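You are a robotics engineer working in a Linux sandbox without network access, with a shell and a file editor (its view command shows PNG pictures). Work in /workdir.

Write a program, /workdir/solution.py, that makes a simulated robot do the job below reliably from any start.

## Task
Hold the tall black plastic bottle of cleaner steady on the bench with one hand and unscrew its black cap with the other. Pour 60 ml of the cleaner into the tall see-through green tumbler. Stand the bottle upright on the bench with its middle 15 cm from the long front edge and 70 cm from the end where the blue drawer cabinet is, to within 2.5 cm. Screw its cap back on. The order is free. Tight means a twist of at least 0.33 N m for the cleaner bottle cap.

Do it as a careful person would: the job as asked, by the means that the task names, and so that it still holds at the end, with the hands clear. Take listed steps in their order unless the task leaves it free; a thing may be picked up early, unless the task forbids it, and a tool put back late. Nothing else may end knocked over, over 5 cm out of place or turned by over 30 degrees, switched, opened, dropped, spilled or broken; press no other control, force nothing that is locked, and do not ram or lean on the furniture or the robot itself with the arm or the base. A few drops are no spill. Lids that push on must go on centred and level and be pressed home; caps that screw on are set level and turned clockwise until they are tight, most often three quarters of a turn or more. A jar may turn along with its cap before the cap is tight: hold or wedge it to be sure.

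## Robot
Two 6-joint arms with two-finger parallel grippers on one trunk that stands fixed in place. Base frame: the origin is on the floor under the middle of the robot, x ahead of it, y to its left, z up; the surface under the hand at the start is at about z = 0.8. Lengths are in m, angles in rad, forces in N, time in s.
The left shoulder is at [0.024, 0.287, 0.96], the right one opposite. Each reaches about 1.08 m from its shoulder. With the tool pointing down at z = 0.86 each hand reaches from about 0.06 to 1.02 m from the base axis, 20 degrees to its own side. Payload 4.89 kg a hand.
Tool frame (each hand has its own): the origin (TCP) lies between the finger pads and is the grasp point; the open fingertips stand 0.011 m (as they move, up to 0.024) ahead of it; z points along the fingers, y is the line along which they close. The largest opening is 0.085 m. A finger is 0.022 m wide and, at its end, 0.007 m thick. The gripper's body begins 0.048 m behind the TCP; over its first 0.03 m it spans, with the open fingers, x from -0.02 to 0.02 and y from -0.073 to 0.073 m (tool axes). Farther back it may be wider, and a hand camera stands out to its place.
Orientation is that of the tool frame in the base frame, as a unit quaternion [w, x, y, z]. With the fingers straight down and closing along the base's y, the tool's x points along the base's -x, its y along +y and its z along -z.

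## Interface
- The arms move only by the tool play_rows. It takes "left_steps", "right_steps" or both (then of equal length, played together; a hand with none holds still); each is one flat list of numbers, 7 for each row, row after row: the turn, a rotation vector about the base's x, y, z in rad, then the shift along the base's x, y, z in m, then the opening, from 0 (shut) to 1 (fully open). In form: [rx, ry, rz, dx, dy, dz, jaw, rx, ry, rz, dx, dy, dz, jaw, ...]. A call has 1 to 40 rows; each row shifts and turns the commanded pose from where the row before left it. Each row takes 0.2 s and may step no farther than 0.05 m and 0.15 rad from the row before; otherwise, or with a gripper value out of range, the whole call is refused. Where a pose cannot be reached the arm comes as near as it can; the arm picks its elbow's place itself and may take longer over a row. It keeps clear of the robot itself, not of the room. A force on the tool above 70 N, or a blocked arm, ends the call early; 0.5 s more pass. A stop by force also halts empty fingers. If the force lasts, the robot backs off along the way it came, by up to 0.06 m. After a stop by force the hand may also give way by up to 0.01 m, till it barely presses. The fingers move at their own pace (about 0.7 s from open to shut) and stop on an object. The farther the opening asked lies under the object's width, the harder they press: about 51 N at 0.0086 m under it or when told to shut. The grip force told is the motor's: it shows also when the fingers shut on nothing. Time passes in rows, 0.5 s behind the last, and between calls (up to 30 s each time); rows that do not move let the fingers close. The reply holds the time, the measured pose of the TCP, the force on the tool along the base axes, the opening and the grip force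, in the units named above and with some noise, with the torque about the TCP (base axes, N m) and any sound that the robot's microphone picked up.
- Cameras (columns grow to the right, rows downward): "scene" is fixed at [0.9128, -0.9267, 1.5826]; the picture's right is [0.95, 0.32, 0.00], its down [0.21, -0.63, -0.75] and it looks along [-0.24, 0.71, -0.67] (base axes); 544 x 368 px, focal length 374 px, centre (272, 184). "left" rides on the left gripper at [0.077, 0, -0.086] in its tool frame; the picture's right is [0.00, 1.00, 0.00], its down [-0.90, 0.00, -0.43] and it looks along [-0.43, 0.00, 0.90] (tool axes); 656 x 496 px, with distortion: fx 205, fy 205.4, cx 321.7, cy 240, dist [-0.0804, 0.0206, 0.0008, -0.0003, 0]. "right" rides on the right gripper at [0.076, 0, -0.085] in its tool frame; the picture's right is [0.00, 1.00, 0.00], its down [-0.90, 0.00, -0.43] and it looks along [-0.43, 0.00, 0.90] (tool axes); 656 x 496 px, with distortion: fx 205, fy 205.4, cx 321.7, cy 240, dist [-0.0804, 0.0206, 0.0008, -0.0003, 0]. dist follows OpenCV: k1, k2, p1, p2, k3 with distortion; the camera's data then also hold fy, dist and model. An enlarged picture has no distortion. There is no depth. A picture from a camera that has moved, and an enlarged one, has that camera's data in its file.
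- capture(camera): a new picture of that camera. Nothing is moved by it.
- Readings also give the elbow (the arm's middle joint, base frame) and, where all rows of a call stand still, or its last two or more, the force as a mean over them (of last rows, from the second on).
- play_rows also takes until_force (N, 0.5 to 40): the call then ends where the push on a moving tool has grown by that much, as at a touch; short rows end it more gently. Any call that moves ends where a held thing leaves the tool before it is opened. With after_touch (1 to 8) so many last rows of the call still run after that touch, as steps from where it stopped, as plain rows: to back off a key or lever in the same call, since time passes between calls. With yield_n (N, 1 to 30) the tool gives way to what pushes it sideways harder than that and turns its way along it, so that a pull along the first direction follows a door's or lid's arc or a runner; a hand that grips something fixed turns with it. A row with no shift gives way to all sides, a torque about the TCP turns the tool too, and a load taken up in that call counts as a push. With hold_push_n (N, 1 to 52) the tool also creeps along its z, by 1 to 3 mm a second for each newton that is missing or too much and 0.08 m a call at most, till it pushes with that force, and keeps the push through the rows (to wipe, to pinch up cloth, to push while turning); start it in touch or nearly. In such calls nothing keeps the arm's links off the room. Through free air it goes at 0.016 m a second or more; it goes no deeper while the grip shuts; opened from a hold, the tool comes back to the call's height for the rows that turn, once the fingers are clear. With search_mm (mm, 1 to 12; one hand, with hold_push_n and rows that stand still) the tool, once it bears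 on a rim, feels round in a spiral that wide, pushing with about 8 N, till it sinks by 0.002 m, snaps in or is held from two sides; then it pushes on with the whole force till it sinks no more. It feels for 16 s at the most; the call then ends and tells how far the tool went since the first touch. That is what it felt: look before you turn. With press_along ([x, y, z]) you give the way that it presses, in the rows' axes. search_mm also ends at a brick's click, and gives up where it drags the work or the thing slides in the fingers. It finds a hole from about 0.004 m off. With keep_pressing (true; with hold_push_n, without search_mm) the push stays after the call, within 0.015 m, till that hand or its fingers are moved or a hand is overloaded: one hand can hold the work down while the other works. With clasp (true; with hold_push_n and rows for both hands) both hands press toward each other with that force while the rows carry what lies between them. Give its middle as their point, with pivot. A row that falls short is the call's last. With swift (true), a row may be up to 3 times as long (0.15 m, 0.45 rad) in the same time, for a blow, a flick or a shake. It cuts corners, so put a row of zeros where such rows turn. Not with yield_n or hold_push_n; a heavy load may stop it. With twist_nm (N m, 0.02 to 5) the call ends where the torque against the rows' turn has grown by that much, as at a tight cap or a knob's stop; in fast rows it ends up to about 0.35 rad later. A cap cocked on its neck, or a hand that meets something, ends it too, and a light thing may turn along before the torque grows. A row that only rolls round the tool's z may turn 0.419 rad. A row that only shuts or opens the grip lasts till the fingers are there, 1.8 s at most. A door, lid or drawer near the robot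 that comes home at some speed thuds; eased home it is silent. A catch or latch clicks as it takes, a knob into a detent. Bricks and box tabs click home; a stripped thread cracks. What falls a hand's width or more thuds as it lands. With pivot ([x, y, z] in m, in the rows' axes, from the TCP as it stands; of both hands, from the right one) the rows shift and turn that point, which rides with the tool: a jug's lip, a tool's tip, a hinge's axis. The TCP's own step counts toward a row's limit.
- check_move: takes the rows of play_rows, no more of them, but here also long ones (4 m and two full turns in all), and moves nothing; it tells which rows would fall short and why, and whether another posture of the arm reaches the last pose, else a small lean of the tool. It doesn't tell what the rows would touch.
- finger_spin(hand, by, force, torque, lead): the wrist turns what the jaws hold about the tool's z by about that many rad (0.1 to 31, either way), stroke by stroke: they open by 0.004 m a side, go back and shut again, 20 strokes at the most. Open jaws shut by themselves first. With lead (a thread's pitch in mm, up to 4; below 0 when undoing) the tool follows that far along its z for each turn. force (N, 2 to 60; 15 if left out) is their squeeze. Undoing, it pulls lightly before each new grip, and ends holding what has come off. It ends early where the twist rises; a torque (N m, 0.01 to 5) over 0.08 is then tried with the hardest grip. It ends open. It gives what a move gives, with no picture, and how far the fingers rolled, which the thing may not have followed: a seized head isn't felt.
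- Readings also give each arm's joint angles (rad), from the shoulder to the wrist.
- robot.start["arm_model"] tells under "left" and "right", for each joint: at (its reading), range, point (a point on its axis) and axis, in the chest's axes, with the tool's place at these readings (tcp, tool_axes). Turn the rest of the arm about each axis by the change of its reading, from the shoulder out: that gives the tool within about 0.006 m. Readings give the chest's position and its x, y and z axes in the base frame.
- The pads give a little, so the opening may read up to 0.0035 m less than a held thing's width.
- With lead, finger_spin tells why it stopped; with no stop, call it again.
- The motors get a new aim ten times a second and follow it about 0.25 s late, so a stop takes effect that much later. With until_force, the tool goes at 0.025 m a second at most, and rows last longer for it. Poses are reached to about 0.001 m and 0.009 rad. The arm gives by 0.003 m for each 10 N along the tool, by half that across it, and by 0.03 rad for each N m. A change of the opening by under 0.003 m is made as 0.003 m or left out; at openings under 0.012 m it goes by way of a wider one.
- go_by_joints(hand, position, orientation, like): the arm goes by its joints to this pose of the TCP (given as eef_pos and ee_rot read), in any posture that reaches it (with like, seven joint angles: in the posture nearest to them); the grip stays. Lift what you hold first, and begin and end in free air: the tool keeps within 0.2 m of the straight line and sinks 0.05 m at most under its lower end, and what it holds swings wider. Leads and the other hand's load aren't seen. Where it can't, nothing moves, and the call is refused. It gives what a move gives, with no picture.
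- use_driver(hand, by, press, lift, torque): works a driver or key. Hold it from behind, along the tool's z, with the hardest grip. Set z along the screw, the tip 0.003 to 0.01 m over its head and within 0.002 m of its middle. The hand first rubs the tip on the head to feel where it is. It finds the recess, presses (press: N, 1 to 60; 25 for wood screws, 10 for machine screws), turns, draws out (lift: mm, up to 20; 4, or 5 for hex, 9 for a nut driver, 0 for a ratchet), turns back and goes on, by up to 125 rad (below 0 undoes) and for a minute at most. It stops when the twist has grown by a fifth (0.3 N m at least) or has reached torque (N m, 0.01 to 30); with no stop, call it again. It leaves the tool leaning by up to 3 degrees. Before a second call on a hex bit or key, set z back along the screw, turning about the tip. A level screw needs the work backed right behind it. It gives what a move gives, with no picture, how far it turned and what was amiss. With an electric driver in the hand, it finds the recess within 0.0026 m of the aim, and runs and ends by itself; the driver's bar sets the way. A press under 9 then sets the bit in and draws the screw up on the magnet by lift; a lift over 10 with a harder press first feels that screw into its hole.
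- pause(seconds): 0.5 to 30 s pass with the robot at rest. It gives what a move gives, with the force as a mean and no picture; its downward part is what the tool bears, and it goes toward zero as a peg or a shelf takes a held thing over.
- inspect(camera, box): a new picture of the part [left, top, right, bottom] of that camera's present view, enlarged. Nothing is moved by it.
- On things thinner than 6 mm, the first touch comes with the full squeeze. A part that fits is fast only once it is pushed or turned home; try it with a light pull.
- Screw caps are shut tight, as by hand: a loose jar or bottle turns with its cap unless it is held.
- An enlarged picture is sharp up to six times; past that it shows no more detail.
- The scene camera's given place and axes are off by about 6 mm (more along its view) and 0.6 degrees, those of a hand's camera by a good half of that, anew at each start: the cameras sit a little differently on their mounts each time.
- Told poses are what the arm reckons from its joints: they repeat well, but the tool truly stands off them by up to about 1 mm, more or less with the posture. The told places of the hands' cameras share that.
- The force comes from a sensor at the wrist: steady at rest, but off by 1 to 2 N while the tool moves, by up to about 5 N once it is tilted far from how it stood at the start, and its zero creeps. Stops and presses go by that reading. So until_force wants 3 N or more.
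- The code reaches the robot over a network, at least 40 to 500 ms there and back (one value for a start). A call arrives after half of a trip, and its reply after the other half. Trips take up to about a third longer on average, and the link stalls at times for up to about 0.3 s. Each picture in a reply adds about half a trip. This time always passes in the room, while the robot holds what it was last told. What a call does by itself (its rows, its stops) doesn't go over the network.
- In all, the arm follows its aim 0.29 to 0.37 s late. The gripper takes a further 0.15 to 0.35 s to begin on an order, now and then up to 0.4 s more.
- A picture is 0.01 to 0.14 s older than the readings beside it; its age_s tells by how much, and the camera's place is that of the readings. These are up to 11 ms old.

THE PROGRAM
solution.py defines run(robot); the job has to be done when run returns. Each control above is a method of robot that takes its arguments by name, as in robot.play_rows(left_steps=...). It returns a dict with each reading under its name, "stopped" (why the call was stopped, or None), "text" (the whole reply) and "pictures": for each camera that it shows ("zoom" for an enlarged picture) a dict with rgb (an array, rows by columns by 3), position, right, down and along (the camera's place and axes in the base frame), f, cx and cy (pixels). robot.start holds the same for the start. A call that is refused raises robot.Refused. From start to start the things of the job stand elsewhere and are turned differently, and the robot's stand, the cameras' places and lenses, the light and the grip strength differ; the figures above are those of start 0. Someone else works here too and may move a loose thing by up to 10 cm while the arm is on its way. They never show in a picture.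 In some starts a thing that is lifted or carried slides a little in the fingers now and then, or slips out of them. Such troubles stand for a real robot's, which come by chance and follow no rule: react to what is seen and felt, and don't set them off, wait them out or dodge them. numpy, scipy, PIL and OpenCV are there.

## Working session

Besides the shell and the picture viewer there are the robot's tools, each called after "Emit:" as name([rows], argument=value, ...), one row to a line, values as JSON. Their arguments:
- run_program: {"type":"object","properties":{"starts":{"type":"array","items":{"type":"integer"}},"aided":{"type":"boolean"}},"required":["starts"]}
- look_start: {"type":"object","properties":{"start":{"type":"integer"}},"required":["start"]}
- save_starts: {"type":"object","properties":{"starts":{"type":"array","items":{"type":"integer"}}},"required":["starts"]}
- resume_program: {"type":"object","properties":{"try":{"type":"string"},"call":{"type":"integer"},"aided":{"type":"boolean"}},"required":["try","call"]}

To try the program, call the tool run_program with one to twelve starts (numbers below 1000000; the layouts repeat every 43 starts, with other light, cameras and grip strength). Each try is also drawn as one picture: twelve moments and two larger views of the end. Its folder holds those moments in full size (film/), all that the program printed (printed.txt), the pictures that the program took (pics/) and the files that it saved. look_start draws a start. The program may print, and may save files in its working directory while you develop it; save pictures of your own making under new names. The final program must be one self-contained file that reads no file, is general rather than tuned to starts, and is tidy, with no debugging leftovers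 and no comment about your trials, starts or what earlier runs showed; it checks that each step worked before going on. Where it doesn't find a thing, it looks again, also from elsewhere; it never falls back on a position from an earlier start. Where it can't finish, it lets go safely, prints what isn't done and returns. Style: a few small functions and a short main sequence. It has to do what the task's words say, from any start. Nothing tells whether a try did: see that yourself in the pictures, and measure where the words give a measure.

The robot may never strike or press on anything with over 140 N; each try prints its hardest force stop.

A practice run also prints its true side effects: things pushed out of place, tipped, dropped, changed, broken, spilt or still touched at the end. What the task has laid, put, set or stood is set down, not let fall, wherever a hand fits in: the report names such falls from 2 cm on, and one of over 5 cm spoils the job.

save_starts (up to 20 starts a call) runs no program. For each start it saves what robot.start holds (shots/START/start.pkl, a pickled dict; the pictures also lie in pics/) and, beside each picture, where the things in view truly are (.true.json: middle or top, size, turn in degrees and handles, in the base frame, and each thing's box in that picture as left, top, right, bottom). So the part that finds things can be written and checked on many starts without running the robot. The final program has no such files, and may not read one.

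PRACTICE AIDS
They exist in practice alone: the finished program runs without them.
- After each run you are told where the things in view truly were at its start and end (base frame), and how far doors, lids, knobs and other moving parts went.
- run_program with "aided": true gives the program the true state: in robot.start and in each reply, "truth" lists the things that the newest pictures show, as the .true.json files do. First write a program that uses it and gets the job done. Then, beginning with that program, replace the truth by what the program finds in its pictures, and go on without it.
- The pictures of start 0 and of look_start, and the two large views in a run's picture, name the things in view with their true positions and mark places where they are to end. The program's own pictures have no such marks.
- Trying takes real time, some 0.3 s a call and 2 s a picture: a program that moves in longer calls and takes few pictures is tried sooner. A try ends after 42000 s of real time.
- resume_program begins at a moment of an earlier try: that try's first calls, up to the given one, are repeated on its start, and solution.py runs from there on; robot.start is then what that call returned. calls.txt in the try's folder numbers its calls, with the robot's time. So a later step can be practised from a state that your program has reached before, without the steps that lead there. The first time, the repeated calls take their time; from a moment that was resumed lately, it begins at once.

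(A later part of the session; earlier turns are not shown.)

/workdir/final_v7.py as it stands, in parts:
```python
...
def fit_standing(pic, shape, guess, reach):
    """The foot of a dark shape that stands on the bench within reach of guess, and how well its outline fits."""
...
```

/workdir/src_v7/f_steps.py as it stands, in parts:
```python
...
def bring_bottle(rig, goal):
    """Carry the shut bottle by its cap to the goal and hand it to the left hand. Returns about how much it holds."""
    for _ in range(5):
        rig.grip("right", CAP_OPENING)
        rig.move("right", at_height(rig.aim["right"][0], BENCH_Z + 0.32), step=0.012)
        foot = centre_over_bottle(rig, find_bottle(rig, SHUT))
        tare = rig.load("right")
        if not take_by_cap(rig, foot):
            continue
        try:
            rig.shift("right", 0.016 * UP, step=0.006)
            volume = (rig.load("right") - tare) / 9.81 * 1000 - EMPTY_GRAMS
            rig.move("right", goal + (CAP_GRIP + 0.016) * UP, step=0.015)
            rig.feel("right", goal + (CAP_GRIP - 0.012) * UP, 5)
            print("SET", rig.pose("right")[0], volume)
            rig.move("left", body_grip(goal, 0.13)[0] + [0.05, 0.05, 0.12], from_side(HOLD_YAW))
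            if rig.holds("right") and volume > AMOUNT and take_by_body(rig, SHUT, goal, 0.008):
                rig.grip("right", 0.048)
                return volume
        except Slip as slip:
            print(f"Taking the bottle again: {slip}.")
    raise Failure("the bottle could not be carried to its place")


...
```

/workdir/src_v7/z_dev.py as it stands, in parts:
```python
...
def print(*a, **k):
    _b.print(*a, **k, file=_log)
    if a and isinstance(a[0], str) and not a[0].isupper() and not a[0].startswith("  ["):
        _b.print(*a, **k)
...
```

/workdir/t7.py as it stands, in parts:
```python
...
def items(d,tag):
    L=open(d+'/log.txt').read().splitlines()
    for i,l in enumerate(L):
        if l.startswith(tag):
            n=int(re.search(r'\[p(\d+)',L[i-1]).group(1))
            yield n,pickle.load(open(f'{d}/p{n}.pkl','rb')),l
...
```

```bash
cd /workdir; cat src/a_head.py src/e_rig.py; ls runs/060_start221 runs/060_start221/pics | head -100
```

```text
"""Unscrew the cleaner bottle, pour 60 ml into the green tumbler, stand the bottle at its place and cap it.

The right hand works from above: it measures the bench, brings the bottle and handles the cap.
The left hand works from the side: it holds the bottle, pours, and reads the level in the tumbler.
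Lengths are in m, angles in rad, amounts in ml.
"""
import cv2
import numpy as np
from scipy.ndimage import gaussian_filter, map_coordinates
from scipy.optimize import brentq, minimize
from scipy.spatial.transform import Rotation

# The job.
AMOUNT = 60.0
FROM_FRONT, FROM_END = 0.15, 0.70
TWIST = 0.5

# The things; their shapes are (radius, height over the foot).
UP = np.array([0.0, 0.0, 1.0])
BENCH_Z = 0.80
BODY = [(0.034, 0.0), (0.034, 0.130), (0.0245, 0.146), (0.0123, 0.153)]
NECK = [(0.0123, 0.153), (0.0123, 0.165)]
CAP = [(0.016, 0.1545), (0.016, 0.1675)]
SHUT, OPEN, LOOSE_CAP = BODY + CAP, BODY + NECK, [(0.016, 0.0), (0.016, 0.013)]
NECK_RADIUS, BOTTLE_HEIGHT = NECK[1]
WALL, EMPTY_GRAMS, PITCH_MM = 0.001, 52, 3
TUMBLER_INSIDE = [(0.0168, 0.004), (0.0234, 0.0915)]
RIM_RADIUS, RIM_HEIGHT = 0.02465, 0.0915

# The grips: heights over the bottle's foot, and the middle of its mouth in the left tool's axes.
ROW_TIME, FULL_OPENING = 0.2, 0.085
CAP_GRIP, LOOSE_CAP_GRIP, BODY_GRIP = 0.177, 0.0245, 0.075
CAP_OPENING, BODY_OPENING = 0.065, 0.055
MOUTH = np.array([BOTTLE_HEIGHT - BODY_GRIP, 0, -0.011])
HOLD_YAW, POUR_YAW = -1.0, -0.8
CAP_YAW = HOLD_YAW + np.pi / 2
LOW_Z, CARRY_Z, LOOK_HEIGHT = BENCH_Z + BODY_GRIP + 0.02, 1.0, 0.25

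# The pour: the flow is WEIR * head ** 2, and at a smaller head than BRISK_HEAD it tends to run down the neck.
# Tipping over one period of the liquid's slosh keeps the stream even. The lip is held just short of the rim's middle.
WEIR, BRISK_HEAD, SLOSH_TIME, LIP_BACK = 3.1e5, 0.0065, 0.6, 0.001


class Failure(Exception):
    """A step that could not be done."""


class Slip(Failure):
    """What a hand holds has left it, or slid too far in it."""


# ---------------------------------------------------------------- the robot

def turned(axis, angle):
    return Rotation.from_rotvec(angle * np.asarray(axis, float)).as_matrix()


def from_above(yaw):
    """Tool axes that point down; at yaw 0 the camera is on the robot's side."""
    return turned(UP, yaw) @ np.diag([-1.0, 1.0, -1.0])


def from_side(yaw, pitch=0.0, tilt=0.0):
    """Tool axes that point toward yaw, camera on top; tilt tips a held bottle to the left."""
    level = np.array([[0.0, 0.0, 1.0], [0.0, -1.0, 0.0], [1.0, 0.0, 0.0]])
    return turned(UP, yaw) @ turned([0, 1, 0], pitch) @ level @ turned(UP, -tilt)


class Rig:
    """The robot with its latest readings, its commanded poses and what is known of its cameras."""

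    def __init__(self, robot):
        self.robot, self.now, hands = robot, robot.start, ("left", "right")
        self.aim = {hand: self.pose(hand) for hand in hands}
        self.jaw = {hand: min(1.0, self.width(hand) / FULL_OPENING) for hand in hands}
        self.lens = {hand: (robot.start["pictures"][hand], *self.pose(hand)) for hand in hands}
        self.camera_error = {hand: np.zeros(3) for hand in hands}

    def call(self, name, **arguments):
        reply = getattr(self.robot, name)(**arguments)
        self.now = {**self.now, **reply}
        return reply

    def pose(self, hand):
        turn = Rotation.from_quat(np.roll(self.now[hand + "_ee_rot"], -1))
        return np.array(self.now[hand + "_eef_pos"]), turn.as_matrix()

    def width(self, hand):
        return self.now[hand + "_width"]

    def holds(self, hand):
        """Whether the left fingers are shut on the bottle's body, or the right ones on its cap."""
        low, high = (0.060, 0.070) if hand == "left" else (0.028, 0.036)
        return low < self.width(hand) < high and self.jaw[hand] * FULL_OPENING < low

    def play(self, hand, poses, **options):
        """Go through (position, axes) poses, one a row. Returns why it stopped, or None."""
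        rows = [[*Rotation.from_matrix(b[1] @ a[1].T).as_rotvec(), *(b[0] - a[0]), self.jaw[hand]]
                for a, b in zip([self.aim[hand], *poses], poses)]
        for first in range(0, len(rows), 40):
            steps = np.ravel(rows[first:first + 40]).tolist()
            stopped = self.call("play_rows", **{hand + "_steps": steps}, **options)["stopped"]
            if stopped:
                break
        self.aim[hand] = self.pose(hand) if stopped or "hold_push_n" in options else poses[-1]
        if stopped and "left the tool" in stopped:
            raise Slip(f"the {hand} hand lost its hold")
        return stopped

    def line(self, hand, position, axes=None, step=0.04, swing=0.12):
        """The poses of a straight way from where the hand is."""
        here, now = self.aim[hand]
        turn = np.zeros(3) if axes is None else Rotation.from_matrix(axes @ now.T).as_rotvec()
        count = int(max(np.linalg.norm(position - here) / step, np.linalg.norm(turn) / swing)) + 1
        return [(here + k / count * (position - here), turned(turn, k / count) @ now) for k in range(1, count + 1)]

    def move(self, hand, position, axes=None, step=0.04, swing=0.12):
        """Go straight through free air, and arrive."""
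        stopped = self.play(hand, self.line(hand, position, axes, step, swing))
        if stopped or np.linalg.norm(self.pose(hand)[0] - position) > 0.01:
            raise Failure(f"the {hand} hand did not get to {np.round(position, 2)}: {stopped or 'out of reach'}")

    def shift(self, hand, by, step=0.02):
        self.move(hand, self.aim[hand][0] + by, step=step)

    def feel(self, hand, position, force):
        """Go slowly toward position; true if it was stopped on the way, as by a touch."""
        axes = self.aim[hand][1]
        stopped = self.play(hand, self.line(hand, position, step=0.003), until_force=force)
        self.aim[hand] = self.aim[hand][0], axes
        return bool(stopped)

    def grip(self, hand, opening):
        self.jaw[hand] = opening / FULL_OPENING
        self.play(hand, [self.aim[hand]])

    def spin(self, by, torque):
        """Turn the cap along its thread with the right hand."""
        reply = self.call("finger_spin", hand="right", by=by, force=30, torque=torque, lead=np.sign(by) * PITCH_MM)
        self.aim["right"] = self.pose("right")
        print("SPIN", reply["stopped"], reply.get("fingers rolled"), self.pose("right")[0], self.width("right"), self.width("left"))
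        return reply

    def load(self, hand):
        """The downward force on the hand, averaged over many small moves, since each leaves another error."""
        forces = []
        for k in range(24):
            self.shift(hand, 0.004 * (-1) ** k * UP)
            forces.append(-self.now[hand + "_ft_force"][2])
        print("LOAD", hand, np.mean(forces), np.std(forces))
        return np.mean(forces)

    def look(self, hand, points=None):
        """A picture from the hand's camera: whole, or enlarged to just hold these points."""
        here, axes = self.pose(hand)
        lens, then, axes_then = self.lens[hand]
        pixels = np.array([np.nan]) if points is None else project(lens, (points - here) @ axes @ axes_then.T + then)
        if np.isfinite(pixels).any():
            size = np.array(lens["rgb"].shape[1::-1])
            low, high = np.clip(np.nanmin(pixels, 0), 0, size), np.clip(np.nanmax(pixels, 0), 0, size)
            half = size * max(((high - low) / size).max(), 1 / 6) / 2
            middle = np.clip((low + high) / 2, half, size - half)
            box = [int(edge) for edge in (*(middle - half), *(middle + half))]
            pic = self.call("inspect", camera=hand, box=box)["pictures"]["zoom"]
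        else:
            pic = self.call("capture", camera=hand)["pictures"][hand]
        return {**pic, "position": pic["position"] - axes @ self.camera_error[hand]}


runs/060_start221:
calls.txt
film
film.png
pics
printed.txt
solution.py

runs/060_start221/pics:
000_left.json
000_left.png
000_right.json
000_right.png
000_scene.json
000_scene.png
002_right.json
002_right.png
005_right.json
005_right.png
007_right.json
007_right.png
011_zoom.json
011_zoom.png
012_zoom.json
012_zoom.png
018_right.json
018_right.png
020_right.json
020_right.png
023_right.json
023_right.png
025_right.json
025_right.png
056_right.json
056_right.png
058_right.json
058_right.png
097_right.json
097_right.png
103_right.json
103_right.png
105_right.json
105_right.png
108_right.json
108_right.png
110_right.json
110_right.png
140_right.json
140_right.png
142_right.json
142_right.png
149_right.json
149_right.png
151_right.json
151_right.png
154_right.json
154_right.png
156_right.json
156_right.png
185_right.json
185_right.png
187_right.json
187_right.png
222_right.json
222_right.png
227_right.json
227_right.png
230_right.json
230_right.png
232_right.json
232_right.png
234_right.json
234_right.png
262_right.json
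262_right.png
264_right.json
264_right.png
298_right.json
298_right.png
304_right.json
304_right.png
306_right.json
306_right.png
308_right.json
308_right.png
311_right.json
311_right.png
338_right.json
338_right.png
340_right.json
340_right.png
374_right.json
374_right.png
386_zoom.json
386_zoom.png
389_zoom.json
389_zoom.png
390_zoom.json
390_zoom.png
393_zoom.json
```

```bash
cd /workdir; cat src/b_vision.py src/c_vision2.py src/d_flow.py; cat build.sh; cat src/z_dev.py
```

```text
# ---------------------------------------------------------------- pictures

def project(pic, points):
    """Pixels (..., 2) of base-frame points; what the lens cannot see gets NaN."""
    rel = np.asarray(points) - pic["position"]
    depth = rel @ pic["along"]
    depth = np.where(depth > 0.01, depth, np.nan)
    x, y = rel @ pic["right"] / depth, rel @ pic["down"] / depth
    k1, k2, p1, p2, k3 = pic.get("dist", np.zeros(5))
    r2 = x * x + y * y
    gain = np.where(r2 < 6, 1 + r2 * (k1 + r2 * (k2 + r2 * k3)), np.nan)
    u = x * gain + 2 * p1 * x * y + p2 * (r2 + 2 * x * x)
    v = y * gain + 2 * p2 * x * y + p1 * (r2 + 2 * y * y)
    return np.stack([pic["cx"] + pic["f"] * u, pic["cy"] + pic.get("fy", pic["f"]) * v], -1)


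def sample(image, pixels):
    """Values of a one-channel image at pixels (..., 2); NaN outside it."""
    pixels = np.nan_to_num(pixels, nan=-9.0)
    return map_coordinates(image, [pixels[..., 1], pixels[..., 0]], order=1, cval=np.nan)


def logs(pic, blur):
    """The smoothed red, green and blue planes on a log scale, where light and colour cast only add."""
    return np.log(gaussian_filter(pic["rgb"].astype(np.float32), (blur, blur, 0)) + 8).transpose(2, 0, 1)


def pixels_per_mm(pic, point):
    return pic["f"] / max((point - pic["position"]) @ pic["along"], 0.05) / 1000


def at_height(point, z):
    return np.array([point[0], point[1], z])


def lattice(centre, ways, half, step):
    """Evenly spaced points, up to half from centre along each of the ways."""
    ticks = np.arange(-half, half + step / 2, step)
    return centre + np.stack(np.meshgrid(*[ticks] * len(ways), indexing="ij"), -1).reshape(-1, len(ways)) @ ways


def plane(centre, half, step):
    """A level square grid of points round centre; rows go along x, columns along y."""
    points = lattice(centre, np.eye(3)[:2], half, step)
    return points.reshape(round(len(points) ** 0.5), -1, 3)


def circle(radius, count=48):
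    angle = np.arange(count) * 2 * np.pi / count
    return radius * np.stack([np.cos(angle), np.sin(angle), 0 * angle], -1)


def drum(centre, radius, below=0.0, above=0.0):
    """Points on an upright drum round centre."""
    return np.vstack([centre + circle(radius, 12) + height * UP for height in (-below, above)])


def ring_normals(pixels):
    """Outward unit normals of closed curves (..., points, 2)."""
    normals = (np.roll(pixels, -1, -2) - np.roll(pixels, 1, -2))[..., ::-1] * [1, -1]
    across = pixels - np.roll(pixels, pixels.shape[-2] // 2, -2)
    sense = np.sign(np.nansum(normals * across, (-2, -1), keepdims=True))
    return sense * normals / np.linalg.norm(normals, axis=-1, keepdims=True)


def peaks(scores, grid, count, apart):
    """The grid points of the highest local maxima, best first."""
    top = np.flatnonzero(scores == cv2.dilate(scores, np.ones((2 * apart + 1,) * 2, np.uint8)))
    return grid.reshape(-1, 3)[top[np.argsort(-scores.ravel()[top])[:count]]]


def climb(score, start):
    """The local maximum of score within millimetres of start, and its value."""
    simplex = np.vstack([start, start + 0.001 * np.eye(len(start))])
    best = minimize(lambda x: -score(x), start, method="Nelder-Mead",
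                    options=dict(initial_simplex=simplex, xatol=5e-5, fatol=1e-3, maxfev=150))
    return best.x, -best.fun


# ---------------------------------------------------------------- the bench

def wood_map(pic, grid):
    """1 where the grid shows orange wood, 0 where it shows something else, NaN out of view."""
    red, _, blue = logs(pic, 1.0)
    warmth = sample(red - blue, project(pic, grid))
    seen = np.isfinite(warmth)
    scaled = np.clip(warmth[seen] * 150, 0, 255).astype(np.uint8)
    split = cv2.threshold(scaled, 0, 1, cv2.THRESH_OTSU)[0] / 150
    return np.where(seen, warmth > split, np.nan)


def wood_starts(wood, grid, run=12):
    """In each column, the first point where a run of other things gives way to a run of wood."""
    sums = np.lib.stride_tricks.sliding_window_view(wood, run, axis=0).mean(-1)
    rise = np.nan_to_num(sums[run:] - sums[:-run])
    points = []
    for column in np.flatnonzero(rise.max(0) > 0.9):
        first = np.argmax(rise[:, column] > 0.9)
        row = first + np.argmax(rise[first:first + run, column]) + run
        points.append((grid[row, column, :2] + grid[row - 1, column, :2]) / 2)
    return np.reshape(points, (-1, 2))


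def straight_edge(points, inward, least):
    """The line that most points lie on as (normal, offset), with the normal near inward; or None."""
    if len(points) < least:
        return None
    angles = np.arctan2(inward[1], inward[0]) + np.linspace(-0.4, 0.4, 161)
    normals = np.stack([np.cos(angles), np.sin(angles)], -1)
    away = normals @ points.T
    near = np.abs(away - np.median(away, 1, keepdims=True)) < 0.004
    on = points[near[near.sum(1).argmax()]]
    if len(on) < max(least, 0.5 * len(points)):
        return None
    normal = np.linalg.svd(on - on.mean(0), full_matrices=False)[2][1]
    normal *= np.sign(normal @ inward)
    return normal, normal @ on.mean(0)


def front_edge(pic):
    grid = plane([0.45, pic["position"][1], BENCH_Z], 0.3, 0.002)
    return straight_edge(wood_starts(wood_map(pic, grid), grid), [1, 0], 80)


def end_edge(pic, front):
    """The bench's right-hand end, where the drawer cabinet is, taken along the bare front planks."""
    grid = plane([0.5, pic["position"][1], BENCH_Z], 0.4, 0.002)
    points = wood_starts(wood_map(pic, grid).T, grid.transpose(1, 0, 2))
    behind = points @ front[0] - front[1]
    points = points[(behind > 0.01) & (behind < 0.2)]
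    inward = np.array([-front[0][1], front[0][0]])
    edge = straight_edge(points, inward, 35)
    return edge and (inward, np.median(points @ inward))


# ---------------------------------------------------------------- the bottle

OUTLINE_POINTS = 90


def outline(pic, profile, foot, turn=np.eye(3)):
    """Points round the outline of a convex turned shape, relative to its foot, and their outward pixel normals."""
    points = np.vstack([circle(radius) + height * UP for radius, height in profile]) @ turn.T
    pixels = project(pic, foot + points)
    if not np.isfinite(pixels).all():
        return np.zeros((0, 3)), np.zeros((0, 2))
    hull = cv2.convexHull(pixels.astype(np.float32), returnPoints=False)[:, 0]
    hull = np.append(hull, hull[0])
    length = np.append(0, np.cumsum(np.linalg.norm(np.diff(pixels[hull], axis=0), axis=1)))
    ticks = np.linspace(0, length[-1], OUTLINE_POINTS, endpoint=False)
    points = np.stack([np.interp(ticks, length, points[hull, k]) for k in range(3)], -1)
    return points, ring_normals(project(pic, foot + points))


def darker_inside(pic, gray, points, normals, gap):
    """For each outline point, by how much the picture steps from dark within to light without."""
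    pixels = project(pic, points)
    return np.maximum(np.nan_to_num(sample(gray, pixels + gap * normals) - sample(gray, pixels - gap * normals)), 0)


def outline_score(pic, places, shape, size):
    """Up to 1: how well a dark shape's outline fits at each of the places, to within size pixels."""
    steps = darker_inside(pic, logs(pic, 0.7 * size).mean(0), places[:, None] + shape[0], shape[1], 1.5 * size)
    return np.tanh(1.5 * steps).sum(-1) / OUTLINE_POINTS


def spot_bottle(pics):
    """Places where every picture shows the black of the bottle's upper body, best first."""
    grid = plane([0.62, 0, BENCH_Z + 0.115], 0.42, 0.006)
    votes = []
    for pic in pics:
        gray = logs(pic, 0.7).mean(0)
        dark = np.nan_to_num(np.clip(np.median(gray) - sample(gray, project(pic, grid)), -0.3, 1.2))
        votes.append(gaussian_filter(dark, 3) - 0.8 * gaussian_filter(dark, 10))
    return peaks(np.min(votes, 0) + np.mean(votes, 0), grid, 4, 10)


def fit_standing(pic, shape, guess, reach):
    """The foot of a dark shape that stands on the bench within reach of guess, and how well its outline fits."""
    foot = at_height(guess, BENCH_Z)
    scale = pic["f"] / np.linalg.norm(foot + np.mean(shape, 0)[1] * UP - pic["position"])
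    for half, step in ((reach, 0.006), (0.012, 0.002), (0.003, 0.0005)):
        feet = plane(foot, half, step).reshape(-1, 3)
        scores = outline_score(pic, feet, outline(pic, shape, foot), max(1.0, 0.6 * step * scale))
        foot = feet[scores.argmax()]
    return foot, scores.max()


def fit_neck(pic, guess, turn):
    """The middle of the open bottle's mouth near guess, and how well the neck's outline fits; turn's z is its axis."""
    def sharpness(mouth):
        return np.sum(darker_inside(pic, gray, mouth + shape[0], shape[1], 0.25 * scale) ** 0.7)

    shape = outline(pic, [(radius, height - BOTTLE_HEIGHT) for radius, height in NECK], guess, turn)
    scale = pixels_per_mm(pic, guess)
    mouths = lattice(guess, np.eye(3), 0.018, 0.0015)
    scores = outline_score(pic, mouths, shape, 0.8 * scale)
    gray = gaussian_filter(pic["rgb"].mean(-1), 0.15 * scale)
    best, sight = mouths[np.argsort(-scores)[:4]], guess - pic["position"]
    starts = [*best, *(best[0] + part * sight for part in (-0.15, -0.1, -0.05, 0.05))]
    return max((climb(sharpness, start) for start in starts), key=lambda fit: fit[1])[0], scores.max()


# ---------------------------------------------------------------- the tumbler

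def rim_score(pic, gray, centres, gap):
    """Up to 1: how clearly a thin pale level ring of the tumbler's size shows round each of the centres."""
    pixels = project(pic, centres[..., None, :] + circle(RIM_RADIUS))
    normals = gap * ring_normals(pixels)
    ridge = sample(gray, pixels) - np.maximum(sample(gray, pixels + normals), sample(gray, pixels - normals))
    return np.tanh(4 * np.maximum(np.nan_to_num(ridge), -0.05)).mean(-1)


def spot_rims(pic, middle, reach, count):
    """The likeliest rims at the tumbler's height within reach of middle, best first."""
    middle = at_height(middle, BENCH_Z + RIM_HEIGHT)
    scale = pixels_per_mm(pic, middle)
    gray = logs(pic, max(0.7, scale)).mean(0)
    grid = plane(middle, reach, 0.002)
    return peaks(np.array([rim_score(pic, gray, row, max(2.0, 3 * scale)) for row in grid]), grid, count, 8)


def fit_rim(pic, guess, reach):
    """The middle of the rim within reach of guess, in three dimensions, and how clearly it shows."""
    guess = spot_rims(pic, guess, reach, 1)[0]
    scale = pixels_per_mm(pic, guess)
    sight = (guess - pic["position"]) / np.linalg.norm(guess - pic["position"])
    starts = np.arange(-0.016, 0.0161, 0.002)[:, None, None, None] * sight + plane(guess, 0.004, 0.001)
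    starts = starts.reshape(-1, 3)
    gray, gap = logs(pic, max(0.7, 0.45 * scale)).mean(0), max(2.0, 1.6 * scale)
    return climb(lambda centre: rim_score(pic, gray, centre, gap), starts[rim_score(pic, gray, starts, gap).argmax()])


def across_sight(pic, point):
    across = np.cross(UP, point - pic["position"])
    return across / np.linalg.norm(across)


def align_rim(pic, rim):
    """The known rim, shifted a little across the line of sight to where this picture shows it."""
    scale = pixels_per_mm(pic, rim)
    rims = lattice(rim, [across_sight(pic, rim), UP], 0.003, 0.00025)
    return rims[rim_score(pic, logs(pic, 0.3 * scale).mean(0), rims, 1.3 * scale).argmax()]


def greenness(pic, rim):
    """How much greener the tumbler's wall is than its colourless rim."""
    red, green, _ = logs(pic, 1.0)
    wall = rim + np.vstack([circle(0.01) - depth * UP for depth in (0.02, 0.03, 0.04)])
    tint = [np.nanmedian(sample(green - red, project(pic, p))) for p in (wall, rim + circle(RIM_RADIUS))]
    return tint[0] - tint[1]


def inner_radius(depth):
    (low, floor), (high, top) = TUMBLER_INSIDE
    return low + (high - low) * depth / (top - floor)


def millilitres(depth):
    low, high = inner_radius(0), inner_radius(depth)
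    return 1e6 * np.pi * depth * (low * low + low * high + high * high) / 3


def read_level(pic, rim):
    """The amount in the tumbler, from the pale disc of its surface above the stained foot, and how clearly it shows."""
    depths = np.arange(0.018, 0.08, 0.0002)
    heights = depths + TUMBLER_INSIDE[0][1] - RIM_HEIGHT
    discs = inner_radius(depths)[:, None, None] * circle(1, 120) + heights[:, None, None] * UP
    middles = lattice(align_rim(pic, rim), [across_sight(pic, rim)], 0.0005, 0.0005)
    pixels, scale = project(pic, middles[:, None, None] + discs), pixels_per_mm(pic, rim)
    gray, outward = logs(pic, 0.3 * scale).mean(0), 0.5 * scale * ring_normals(pixels)
    steps = np.nan_to_num(sample(gray, pixels - outward) - sample(gray, pixels + outward))
    scores = np.tanh(steps / 0.06).mean(-1).max(0)
    print("LEVEL", millilitres(depths[scores.argmax()]), scores.max(), rim, align_rim(pic, rim) - rim)
    return millilitres(depths[scores.argmax()]), scores.max()


# ---------------------------------------------------------------- how the bottle pours

def bottle_radius(height):
    return np.interp(height, *np.transpose(BODY + NECK[1:])[::-1])


def held_volume(tilt, head):
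    """The amount in the bottle at this tilt when its surface stands head above the lip."""
    height = np.linspace(0.002, BOTTLE_HEIGHT, 82)
    radius = bottle_radius(height) - WALL
    wet = (np.asarray(head)[..., None] + (height[-1] - height) * np.cos(tilt)) / np.sin(tilt) - radius[-1]
    part = np.clip(wet / radius, -1, 1)
    area = radius ** 2 * (np.arccos(-part) + part * np.sqrt(1 - part ** 2))
    return 1e6 * area.mean(-1) * (height[-1] - height[0])


def solve(rising, value, low, high):
    """Where between low and high a rising function reaches value, or comes nearest to it."""
    value = np.clip(value, rising(low), rising(high))
    return brentq(lambda x: rising(x) - value, low, high, xtol=1e-3 * (high - low) / 4)


def tilt_for(volume, head):
    """The tilt at which that amount stands head above the lip."""
    return solve(lambda tilt: -held_volume(tilt, head), -volume, 0.5, 1.9)


def outflow(volume, tilts):
    """The amount that runs over the lip while the bottle takes one tilt a row."""
    heads, step = np.linspace(0, 0.02, 21), 0.04
    times = np.arange(0, ROW_TIME * (len(tilts) - 1), step)
    left = volume
    for tilt in np.interp(times, ROW_TIME * np.arange(len(tilts)), tilts):
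        left -= step * WEIR * np.interp(left, held_volume(tilt, heads), heads) ** 2
    return volume - left


def plan_dip(volume, rest, wanted):
    """The tilts, one a row, of a dip from rest and back that pours the wanted amount in an even stream."""
    def dip(extra, hold):
        rows = np.cumsum([0, ramp, hold, ramp])
        return np.interp(range(rows[-1] + 1), rows, [rest, first + extra, last + extra, rest])

    first, last = tilt_for(volume, BRISK_HEAD), tilt_for(volume - wanted, BRISK_HEAD)
    ramp = max(round(SLOSH_TIME / ROW_TIME), int((last + 0.02 - rest) / 0.14) + 1)
    hold = next((rows for rows in range(1, 24) if outflow(volume, dip(0, rows)) >= wanted), 24)
    return dip(solve(lambda extra: outflow(volume, dip(extra, hold)), wanted, -0.08, 0.02), hold)


def lip_height(tilt):
    """How far over the rim the lip has to be for the bottle's shoulder to clear it."""
    down = np.linspace(0, 0.06, 61)
    out = bottle_radius(BOTTLE_HEIGHT - down) - NECK_RADIUS
    back, drop = down * np.sin(tilt) - out * np.cos(tilt), down * np.cos(tilt) + out * np.sin(tilt)
    return drop[back < RIM_RADIUS - LIP_BACK + 0.003].max() + 0.005


cd /workdir; cat src/[a-f]_*.py > sol.py
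if [ "$1" = final ]; then grep -vE '^\s*print\("([A-Z]+"|dip:)' sol.py > solution.py; else cat sol.py src/z_dev.py > solution.py; fi
python3 -c "import solution"; rm -f log.txt


# ---- development logging
np.set_printoptions(precision=4, suppress=True, linewidth=200)
import pickle as _pickle, builtins as _b
_log = open("log.txt", "a", buffering=1)
def print(*a, **k):
    _b.print(*a, **k, file=_log)
    if a and isinstance(a[0], str) and not a[0].isupper() and not a[0].startswith("  ["):
        _b.print(*a, **k)
_call = Rig.call
_count = [0]
def _logged(self, name, **arguments):
    reply = _call(self, name, **arguments)
    _count[0] += 1
    if reply.get("stopped"):
        print(f"  [{_count[0]} t={self.now.get('time_s')} {name} stopped: {reply['stopped']}]")
    if "sound" in reply.get("text", "") or "heard" in reply.get("text", ""):
        print(f"  [{_count[0]} SOUND", [l for l in reply["text"].splitlines() if "sound" in l or "heard" in l])
    for cam, pic in (reply.get("pictures") or {}).items():
        things = {t["name"][-7:]: (t["centre"], t["tilt"]) for t in reply.get("truth", []) if t["name"] in ("cleaner bottle", "cleaner bottle cap", "rinse tumbler")}
        _pickle.dump((pic, {k: v for k, v in self.now.items() if k != "pictures"}), open(f"p{_count[0]}.pkl", "wb"))
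        print(f"  [p{_count[0]} t={self.now.get('time_s')} {arguments.get('camera')} {things or ''}]")
    return reply
Rig.call = _logged
def resumed(robot, left=None, right=None):
    start = dict(robot.start)
    start.update(robot.pause(seconds=0.5))
    start["pictures"] = {h: robot.capture(camera=h)["pictures"][h] for h in ("left", "right")}
    robot.start = start
    rig = Rig(robot)
    if left is not None: rig.jaw["left"] = left
    if right is not None: rig.jaw["right"] = right
    return rig
```

```bash
cd /workdir; cat mont.py; cat runs/060_start221/pics/097_right.json | head -50; python3 - <<'E'
from PIL import Image
names=['056','058','097','103','140','142','222','298','374']
ims=[Image.open(f'runs/060_start221/pics/{n}_right.png') for n in names]
W,H=ims[0].size
M=Image.new('RGB',(W*3,H*3))
for i,im in enumerate(ims): M.paste(im,((i%3)*W,(i//3)*H))
M.save('v/a.png')
E
```

```text
import sys,cv2,numpy as np
def mont(files,out,cols=3,scale=1.0,label=True):
    ims=[]
    for f in files:
        im=cv2.imread(f) if isinstance(f,str) else f
        im=cv2.resize(im,None,fx=scale,fy=scale,interpolation=cv2.INTER_CUBIC if scale>1 else cv2.INTER_AREA)
        if label and isinstance(f,str): cv2.putText(im,f[-32:],(3,12),0,0.4,(0,255,255),1)
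        ims.append(im)
    h=max(i.shape[0] for i in ims);w=max(i.shape[1] for i in ims)
    rows=(len(ims)+cols-1)//cols
    M=np.zeros((rows*h,cols*w,3),np.uint8)
    for k,i in enumerate(ims): M[k//cols*h:k//cols*h+i.shape[0],k%cols*w:k%cols*w+i.shape[1]]=i
    cv2.imwrite(out,M)
if __name__=='__main__':
    mont(sys.argv[4:],sys.argv[1],int(sys.argv[2]),float(sys.argv[3]))
{"position": [0.5241, -0.2878, 1.064], "right": [-0.5384, 0.8427, 0.0008], "down": [0.7615, 0.4861, 0.4287], "along": [0.3609, 0.2314, -0.9035], "f": 205.0, "cx": 321.7, "cy": 240.0, "fy": 205.4, "dist": [-0.0804, 0.0206, 0.0008, -0.0003, 0], "model": "radial", "age_s": 0.022}
```

View /workdir/v/a.png

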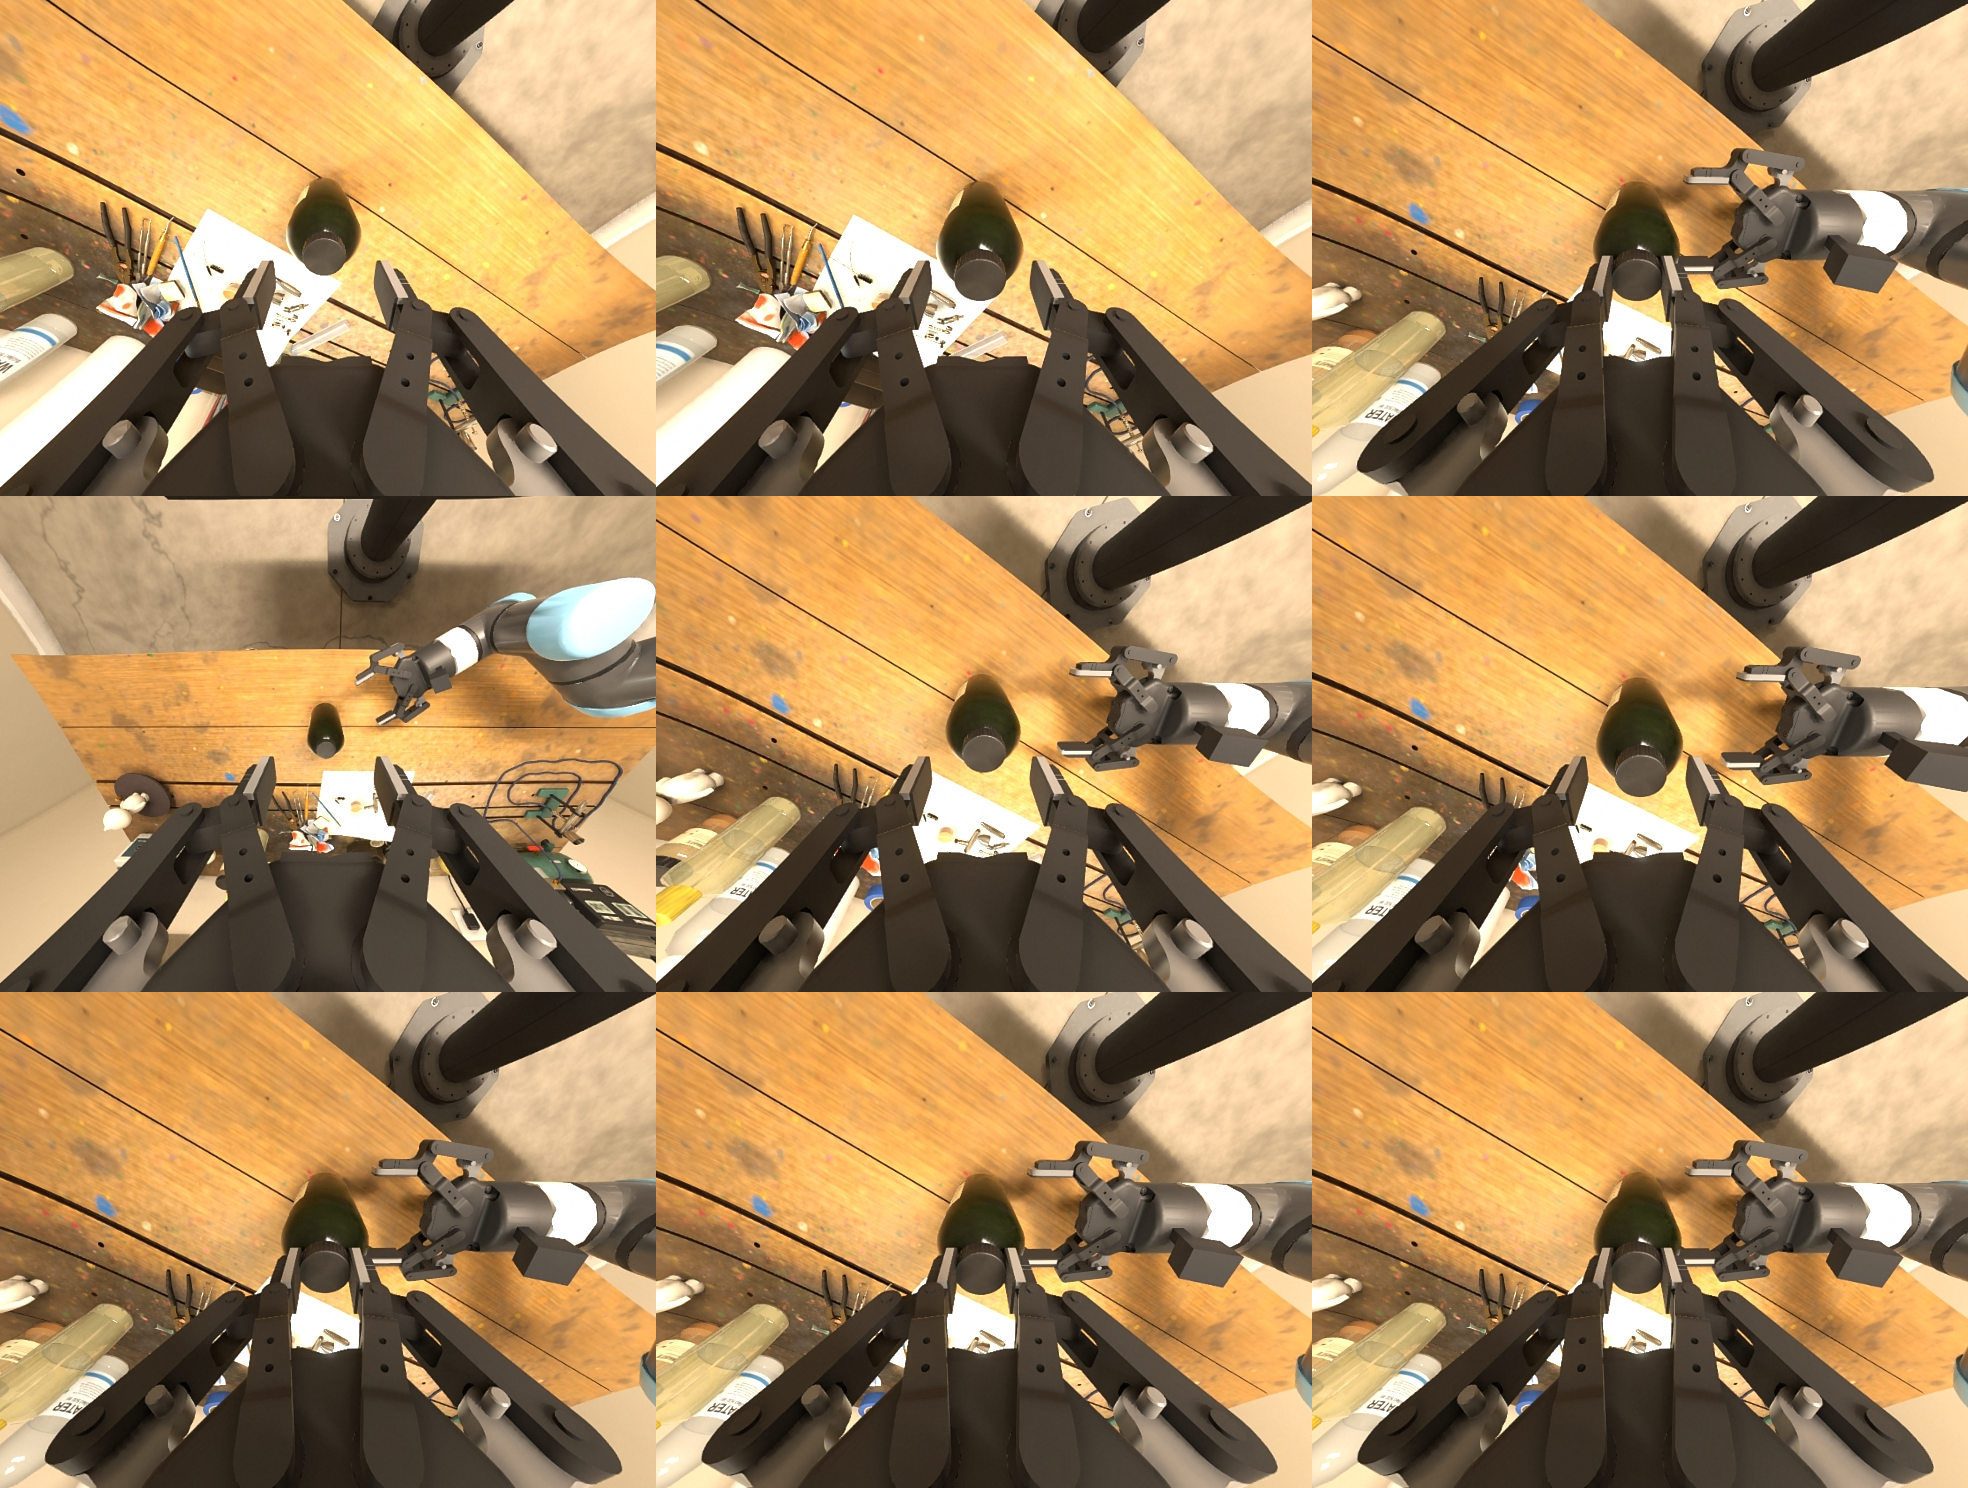

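```bash
cd /workdir; cat > rp.py <<'E'
import json,sys,glob,numpy as np
from PIL import Image
import final_v7 as S
np.set_printoptions(precision=4,suppress=True)
def load(f):
    d=json.load(open(f[:-4]+'.json'))
    p={k:(np.array(v) if isinstance(v,list) else v) for k,v in d.items()}
    p['rgb']=np.array(Image.open(f).convert('RGB'))
    return p
if __name__=='__main__':
    for n in ['023','025','056','058','097','108','110','140','142','154','156','185','187','222','232','234','262','264','298','308','311','338','340','374']:
        p=load(f'runs/060_start221/pics/{n}_right.png')
        # tool position from camera
        along,down,right=p['along'],p['down'],p['right']
        x=-0.9*down-0.43*along; z=-0.43*down+0.9*along
        tcp=p['position']-0.076*x+0.085*z
        foot,s=S.fit_standing(p,S.SHUT,tcp,0.03)
        print(n,tcp,foot,(foot-tcp)[:2]*1000,round(s,3))
E
python3 rp.py
```

```text
023 [ 0.6363 -0.1005  1.0512] [ 0.6468 -0.1005  0.8   ] [10.5 -0. ] 0.408
025 [ 0.635  -0.1023  1.0511] [ 0.6375 -0.1068  0.8   ] [ 2.5 -4.5] 0.374
056 [ 0.6403 -0.1048  1.0067] [ 0.6388 -0.1073  0.8   ] [-1.5 -2.5] 0.364
058 [ 0.6402 -0.1046  0.9784] [ 0.6377 -0.1081  0.8   ] [-2.5 -3.5] 0.343
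097 [ 0.5878 -0.2471  0.979 ] [ 0.5933 -0.2386  0.8   ] [5.5 8.5] 0.302
108 [ 0.5911 -0.244   1.0509] [ 0.5946 -0.2425  0.8   ] [3.5 1.5] 0.432
110 [ 0.5894 -0.2454  1.0508] [ 0.5844 -0.2489  0.8   ] [-5.  -3.5] 0.416
140 [ 0.5892 -0.2494  1.0061] [ 0.5857 -0.2494  0.8   ] [-3.5  0. ] 0.391
142 [ 0.5891 -0.2493  0.9783] [ 0.5846 -0.2508  0.8   ] [-4.5 -1.5] 0.357
154 [ 0.5927 -0.2422  1.0501] [ 0.5942 -0.2437  0.8   ] [ 1.5 -1.5] 0.438
156 [ 0.5913 -0.2434  1.0499] [ 0.5853 -0.2499  0.8   ] [-6.  -6.5] 0.408
185 [ 0.5895 -0.2494  1.0053] [ 0.585  -0.2504  0.8   ] [-4.5 -1. ] 0.388
187 [ 0.5897 -0.2491  0.978 ] [ 0.5852 -0.2511  0.8   ] [-4.5 -2. ] 0.357
222 [ 0.5876 -0.2471  0.9779] [ 0.5916 -0.2396  0.8   ] [4.  7.5] 0.299
232 [ 0.5893 -0.2396  1.0502] [ 0.5923 -0.2416  0.8   ] [ 3. -2.] 0.451
234 [ 0.588  -0.2409  1.0498] [ 0.583  -0.2469  0.8   ] [-5. -6.] 0.426
262 [ 0.5863 -0.2475  1.0055] [ 0.5833 -0.2485  0.8   ] [-3. -1.] 0.395
264 [ 0.5869 -0.2474  0.9772] [ 0.5829 -0.2494  0.8   ] [-4. -2.] 0.375
298 [ 0.5867 -0.2476  0.9777] [ 0.5907 -0.2401  0.8   ] [4.  7.5] 0.296
308 [ 0.5808 -0.2273  1.0504] [ 0.5848 -0.2278  0.8   ] [ 4.  -0.5] 0.446
311 [ 0.5798 -0.2288  1.0506] [ 0.5753 -0.2343  0.8   ] [-4.5 -5.5] 0.41
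338 [ 0.5796 -0.2351  1.0055] [ 0.5751 -0.2351  0.8   ] [-4.5  0. ] 0.378
340 [ 0.5798 -0.235   0.9775] [ 0.5748 -0.236   0.8   ] [-5. -1.] 0.358
374 [ 0.587  -0.2483  0.9778] [ 0.583  -0.2513  0.8   ] [-4. -3.] 0.312
```

```bash
cd /workdir; cat > hb.py <<'E'
import glob,json,re,numpy as np,os,sys
from rp import load,S
from multiprocessing import Pool
def one(d):
    out=[]
    fs=sorted(glob.glob(d+'/pics/*_right.png'))
    info=[]
    for f in fs:
        p=json.load(open(f[:-4]+'.json'))
        along,down=np.array(p['along']),np.array(p['down'])
        x=-0.9*down-0.43*along; z=-0.43*down+0.9*along
        info.append((f,np.array(p['position'])-0.076*x+0.085*z))
    for k in range(2,len(info)):
        if abs(info[k][1][2]-0.978)<0.008 and abs(info[k-1][1][2]-0.978)<0.004 and abs(info[k-2][1][2]-1.006)<0.004:
            p0,p1=load(info[k-1][0]),load(info[k][0])
            f0,s0=S.fit_standing(p0,S.SHUT,info[k-1][1],0.03)
            f1,s1=S.fit_standing(p1,S.SHUT,info[k][1],0.03)
            out.append((d[5:],info[k][0][-13:-10],np.round(((f1-info[k][1])-(f0-info[k-1][1]))[:2]*1000,1),round(s0,2),round(s1,2)))
    return out
ds=sorted(d for r in ('036','037','047','048','049','050','060') for d in glob.glob(f'runs/{r}_*'))
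with Pool(4) as P:
    for o in P.map(one,ds):
        for r in o: print(*r, round(float(np.linalg.norm(r[2])),1))
E
python3 hb.py
```

```text
037_start129 096 [-0.5  2. ] 0.46 0.43 2.1
037_start132 098 [0. 2.] 0.6 0.48 2.0
037_start133 097 [0. 1.] 0.46 0.41 1.0
037_start134 099 [-0.5  3. ] 0.7 0.52 3.0
037_start135 097 [ 0. -0.] 0.59 0.5 0.0
037_start136 099 [ 1. -0.] 0.49 0.45 1.0
037_start137 102 [0.  0.5] 0.31 0.29 0.5
037_start138 097 [1. 0.] 0.66 0.57 1.0
037_start139 099 [1.  0.5] 0.64 0.53 1.1
037_start140 097 [0.5 1. ] 0.44 0.34 1.1
037_start141 096 [ 2. -1.] 0.38 0.38 2.2
037_start142 096 [0.5 0. ] 0.6 0.54 0.5
047_start100 094 [ 0.5 -0.5] 0.69 0.56 0.7
047_start101 099 [1.  0.5] 0.53 0.43 1.1
047_start114 098 [0.5 1. ] 0.54 0.48 1.1
047_start177 096 [0.5 0.5] 0.57 0.45 0.7
047_start182 099 [0. 1.] 0.58 0.53 1.0
047_start183 099 [0.5 0.5] 0.52 0.48 0.7
048_start102 098 [0.5 1. ] 0.55 0.53 1.1
048_start103 099 [-0.   1.5] 0.52 0.45 1.5
048_start105 097 [ 1. -1.] 0.6 0.52 1.4
048_start106 100 [0.5 0.5] 0.52 0.49 0.7
048_start107 097 [3.5 5. ] 0.38 0.36 6.1
048_start108 099 [1. 0.] 0.44 0.4 1.0
048_start109 095 [ 0.5 -0.5] 0.36 0.34 0.7
048_start111 099 [0.5 0.5] 0.47 0.44 0.7
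048_start112 097 [0.  1.5] 0.63 0.51 1.5
048_start113 099 [1. 0.] 0.67 0.56 1.0
048_start115 099 [-0.5 -0.5] 0.55 0.45 0.7
048_start116 097 [ 1.  -0.5] 0.57 0.48 1.1
049_start109 095 [-2.5 -1.5] 0.36 0.33 2.9
049_start109 176 [4.5 4.5] 0.4 0.32 6.4
049_start111 099 [0.  0.5] 0.47 0.42 0.5
049_start134 099 [0.5 2.5] 0.71 0.53 2.5
049_start138 097 [ 0.5 -0. ] 0.65 0.57 0.5
050_start117 104 [ 1. -1.] 0.56 0.47 1.4
050_start118 099 [-0.5  1. ] 0.42 0.36 1.1
050_start119 097 [0.5 0.5] 0.61 0.49 0.7
050_start120 098 [0.5 0.5] 0.68 0.55 0.7
050_start121 097 [0. 2.] 0.55 0.47 2.0
050_start122 095 [8. 1.] 0.35 0.37 8.1
050_start122 176 [4.5 6. ] 0.38 0.4 7.5
050_start123 097 [0.5 1. ] 0.44 0.47 1.1
050_start124 098 [2.5 4.5] 0.39 0.38 5.1
050_start125 102 [1. 0.] 0.58 0.49 1.0
050_start126 096 [0.5 0.5] 0.69 0.59 0.7
050_start127 100 [0.  0.5] 0.55 0.52 0.5
050_start128 145 [0.5 1. ] 0.67 0.56 1.1
060_start216 097 [0.5 0.5] 0.46 0.47 0.7
060_start217 096 [0. 0.] 0.52 0.36 0.0
060_start221 097 [ 8. 12.] 0.34 0.3 14.4
060_start221 222 [8.5 9.5] 0.36 0.3 12.7
060_start221 298 [8.  9.5] 0.38 0.3 12.4
060_start221 374 [ 1. -2.] 0.36 0.31 2.2
060_start222 099 [0. 2.] 0.54 0.45 2.0
060_start223 099 [ 0.5 -0. ] 0.41 0.4 0.5
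060_start224 095 [0.5 0. ] 0.66 0.56 0.5
060_start225 098 [ 1.  -0.5] 0.44 0.43 1.1
060_start226 097 [1. 1.] 0.58 0.52 1.4
060_start229 097 [2.5 5. ] 0.4 0.37 5.6
060_start232 102 [1.5 0. ] 0.43 0.41 1.5
060_start245 099 [-0.5  2. ] 0.39 0.36 2.1
060_start251 095 [-0.5  0.5] 0.59 0.53 0.7
```

```bash
cd /workdir; sed -i 's/take_by_body(rig, SHUT, goal, 0.008)/take_by_body(rig, SHUT, goal, 0.02)/' src/f_steps.py; sh build.sh final; diff solution.py final_v7.py; python3 lint.py; cp solution.py final_v8.py; rm -rf src_v8; cp -r src src_v8
```

```text
638c638
<             if rig.holds("right") and volume > AMOUNT and take_by_body(rig, SHUT, goal, 0.02):
---
>             if rig.holds("right") and volume > AMOUNT and take_by_body(rig, SHUT, goal, 0.008):
[(16, 'reach_tumbler'), (17, 'centre_over_bottle'), (17, 'screw_on'), (18, 'turn_cap_over'), (19, 'find_goal'), (20, 'pour'), (21, 'bring_bottle'), (22, 'run')] 102
```

Emit:
run_program(starts=[221])

```text
start 221: the program ran to its end; ended at 313 s after 150 calls; force stops 0; side effects: none; picture: runs/061_start221/film.png
truly, at the start (base frame, m): cleaner bottle middle [0.642, -0.103, 0.882], turned 99.0 degrees; rinse tumbler middle [0.997, 0.019, 0.846], turned -90.0 degrees; front bench strip top [0.58, -0.15, 0.8], turned -90.0 degrees; cleaner bottle cap middle [0.642, -0.103, 0.962], turned 99.0 degrees
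truly, at the end (base frame, m): cleaner bottle middle [0.588, -0.25, 0.882], turned 86.0 degrees; rinse tumbler middle [0.997, 0.019, 0.846], turned -90.0 degrees; front bench strip top [0.58, -0.15, 0.8], turned -90.0 degrees; cleaner bottle cap middle [0.588, -0.25, 0.962], turned 81.0 degrees; airbrush handle middle [0.807, -0.076, 0.806], turned -6.0 degrees; big cleaning brush middle [0.839, -0.23, 0.804], turned -4.0 degrees; small cleaning brush middle [0.824, -0.217, 0.803], turned -51.0 degrees; airbrush body middle [0.856, -0.097, 0.808], turned 101.0 degrees; air valve middle [0.836, -0.031, 0.806], turned 51.0 degrees; small plastic cup middle [0.867, -0.152, 0.816], turned -90.0 degrees; paper towel middle [0.875, -0.131, 0.803], its own corners [[0.75, 0.006, 0.8], [0.747, -0.248, 0.8], [0.999, -0.277, 0.8], [0.994, -0.01, 0.833]], 100% lying open; wooden clay tool middle [0.874, -0.299, 0.805], turned -94.0 degrees; needle guide middle [0.879, -0.039, 0.803], turned -174.0 degrees; blue paintbrush middle [0.889, -0.236, 0.803], turned -58.0 degrees; steel pick middle [0.881, -0.317, 0.803], turned -85.0 degrees; sculpting spatula middle [0.889, -0.327, 0.802], turned -84.0 degrees
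truly, parts that move: turntable plate turns from 0 (shut) to 360 (open) degrees: 0 at the start, 0 to 0 on the way, 0 at the end; spray trigger slides from 0 (shut) to 3 (open) mm: -0 at the start, -0 to -0 on the way, -0 at the end; pliers handle turns from 0 (shut) to 28 (open) degrees: -0 at the start, -0 to -0 on the way, -0 at the end
Poured 61 ml.
Done.
```

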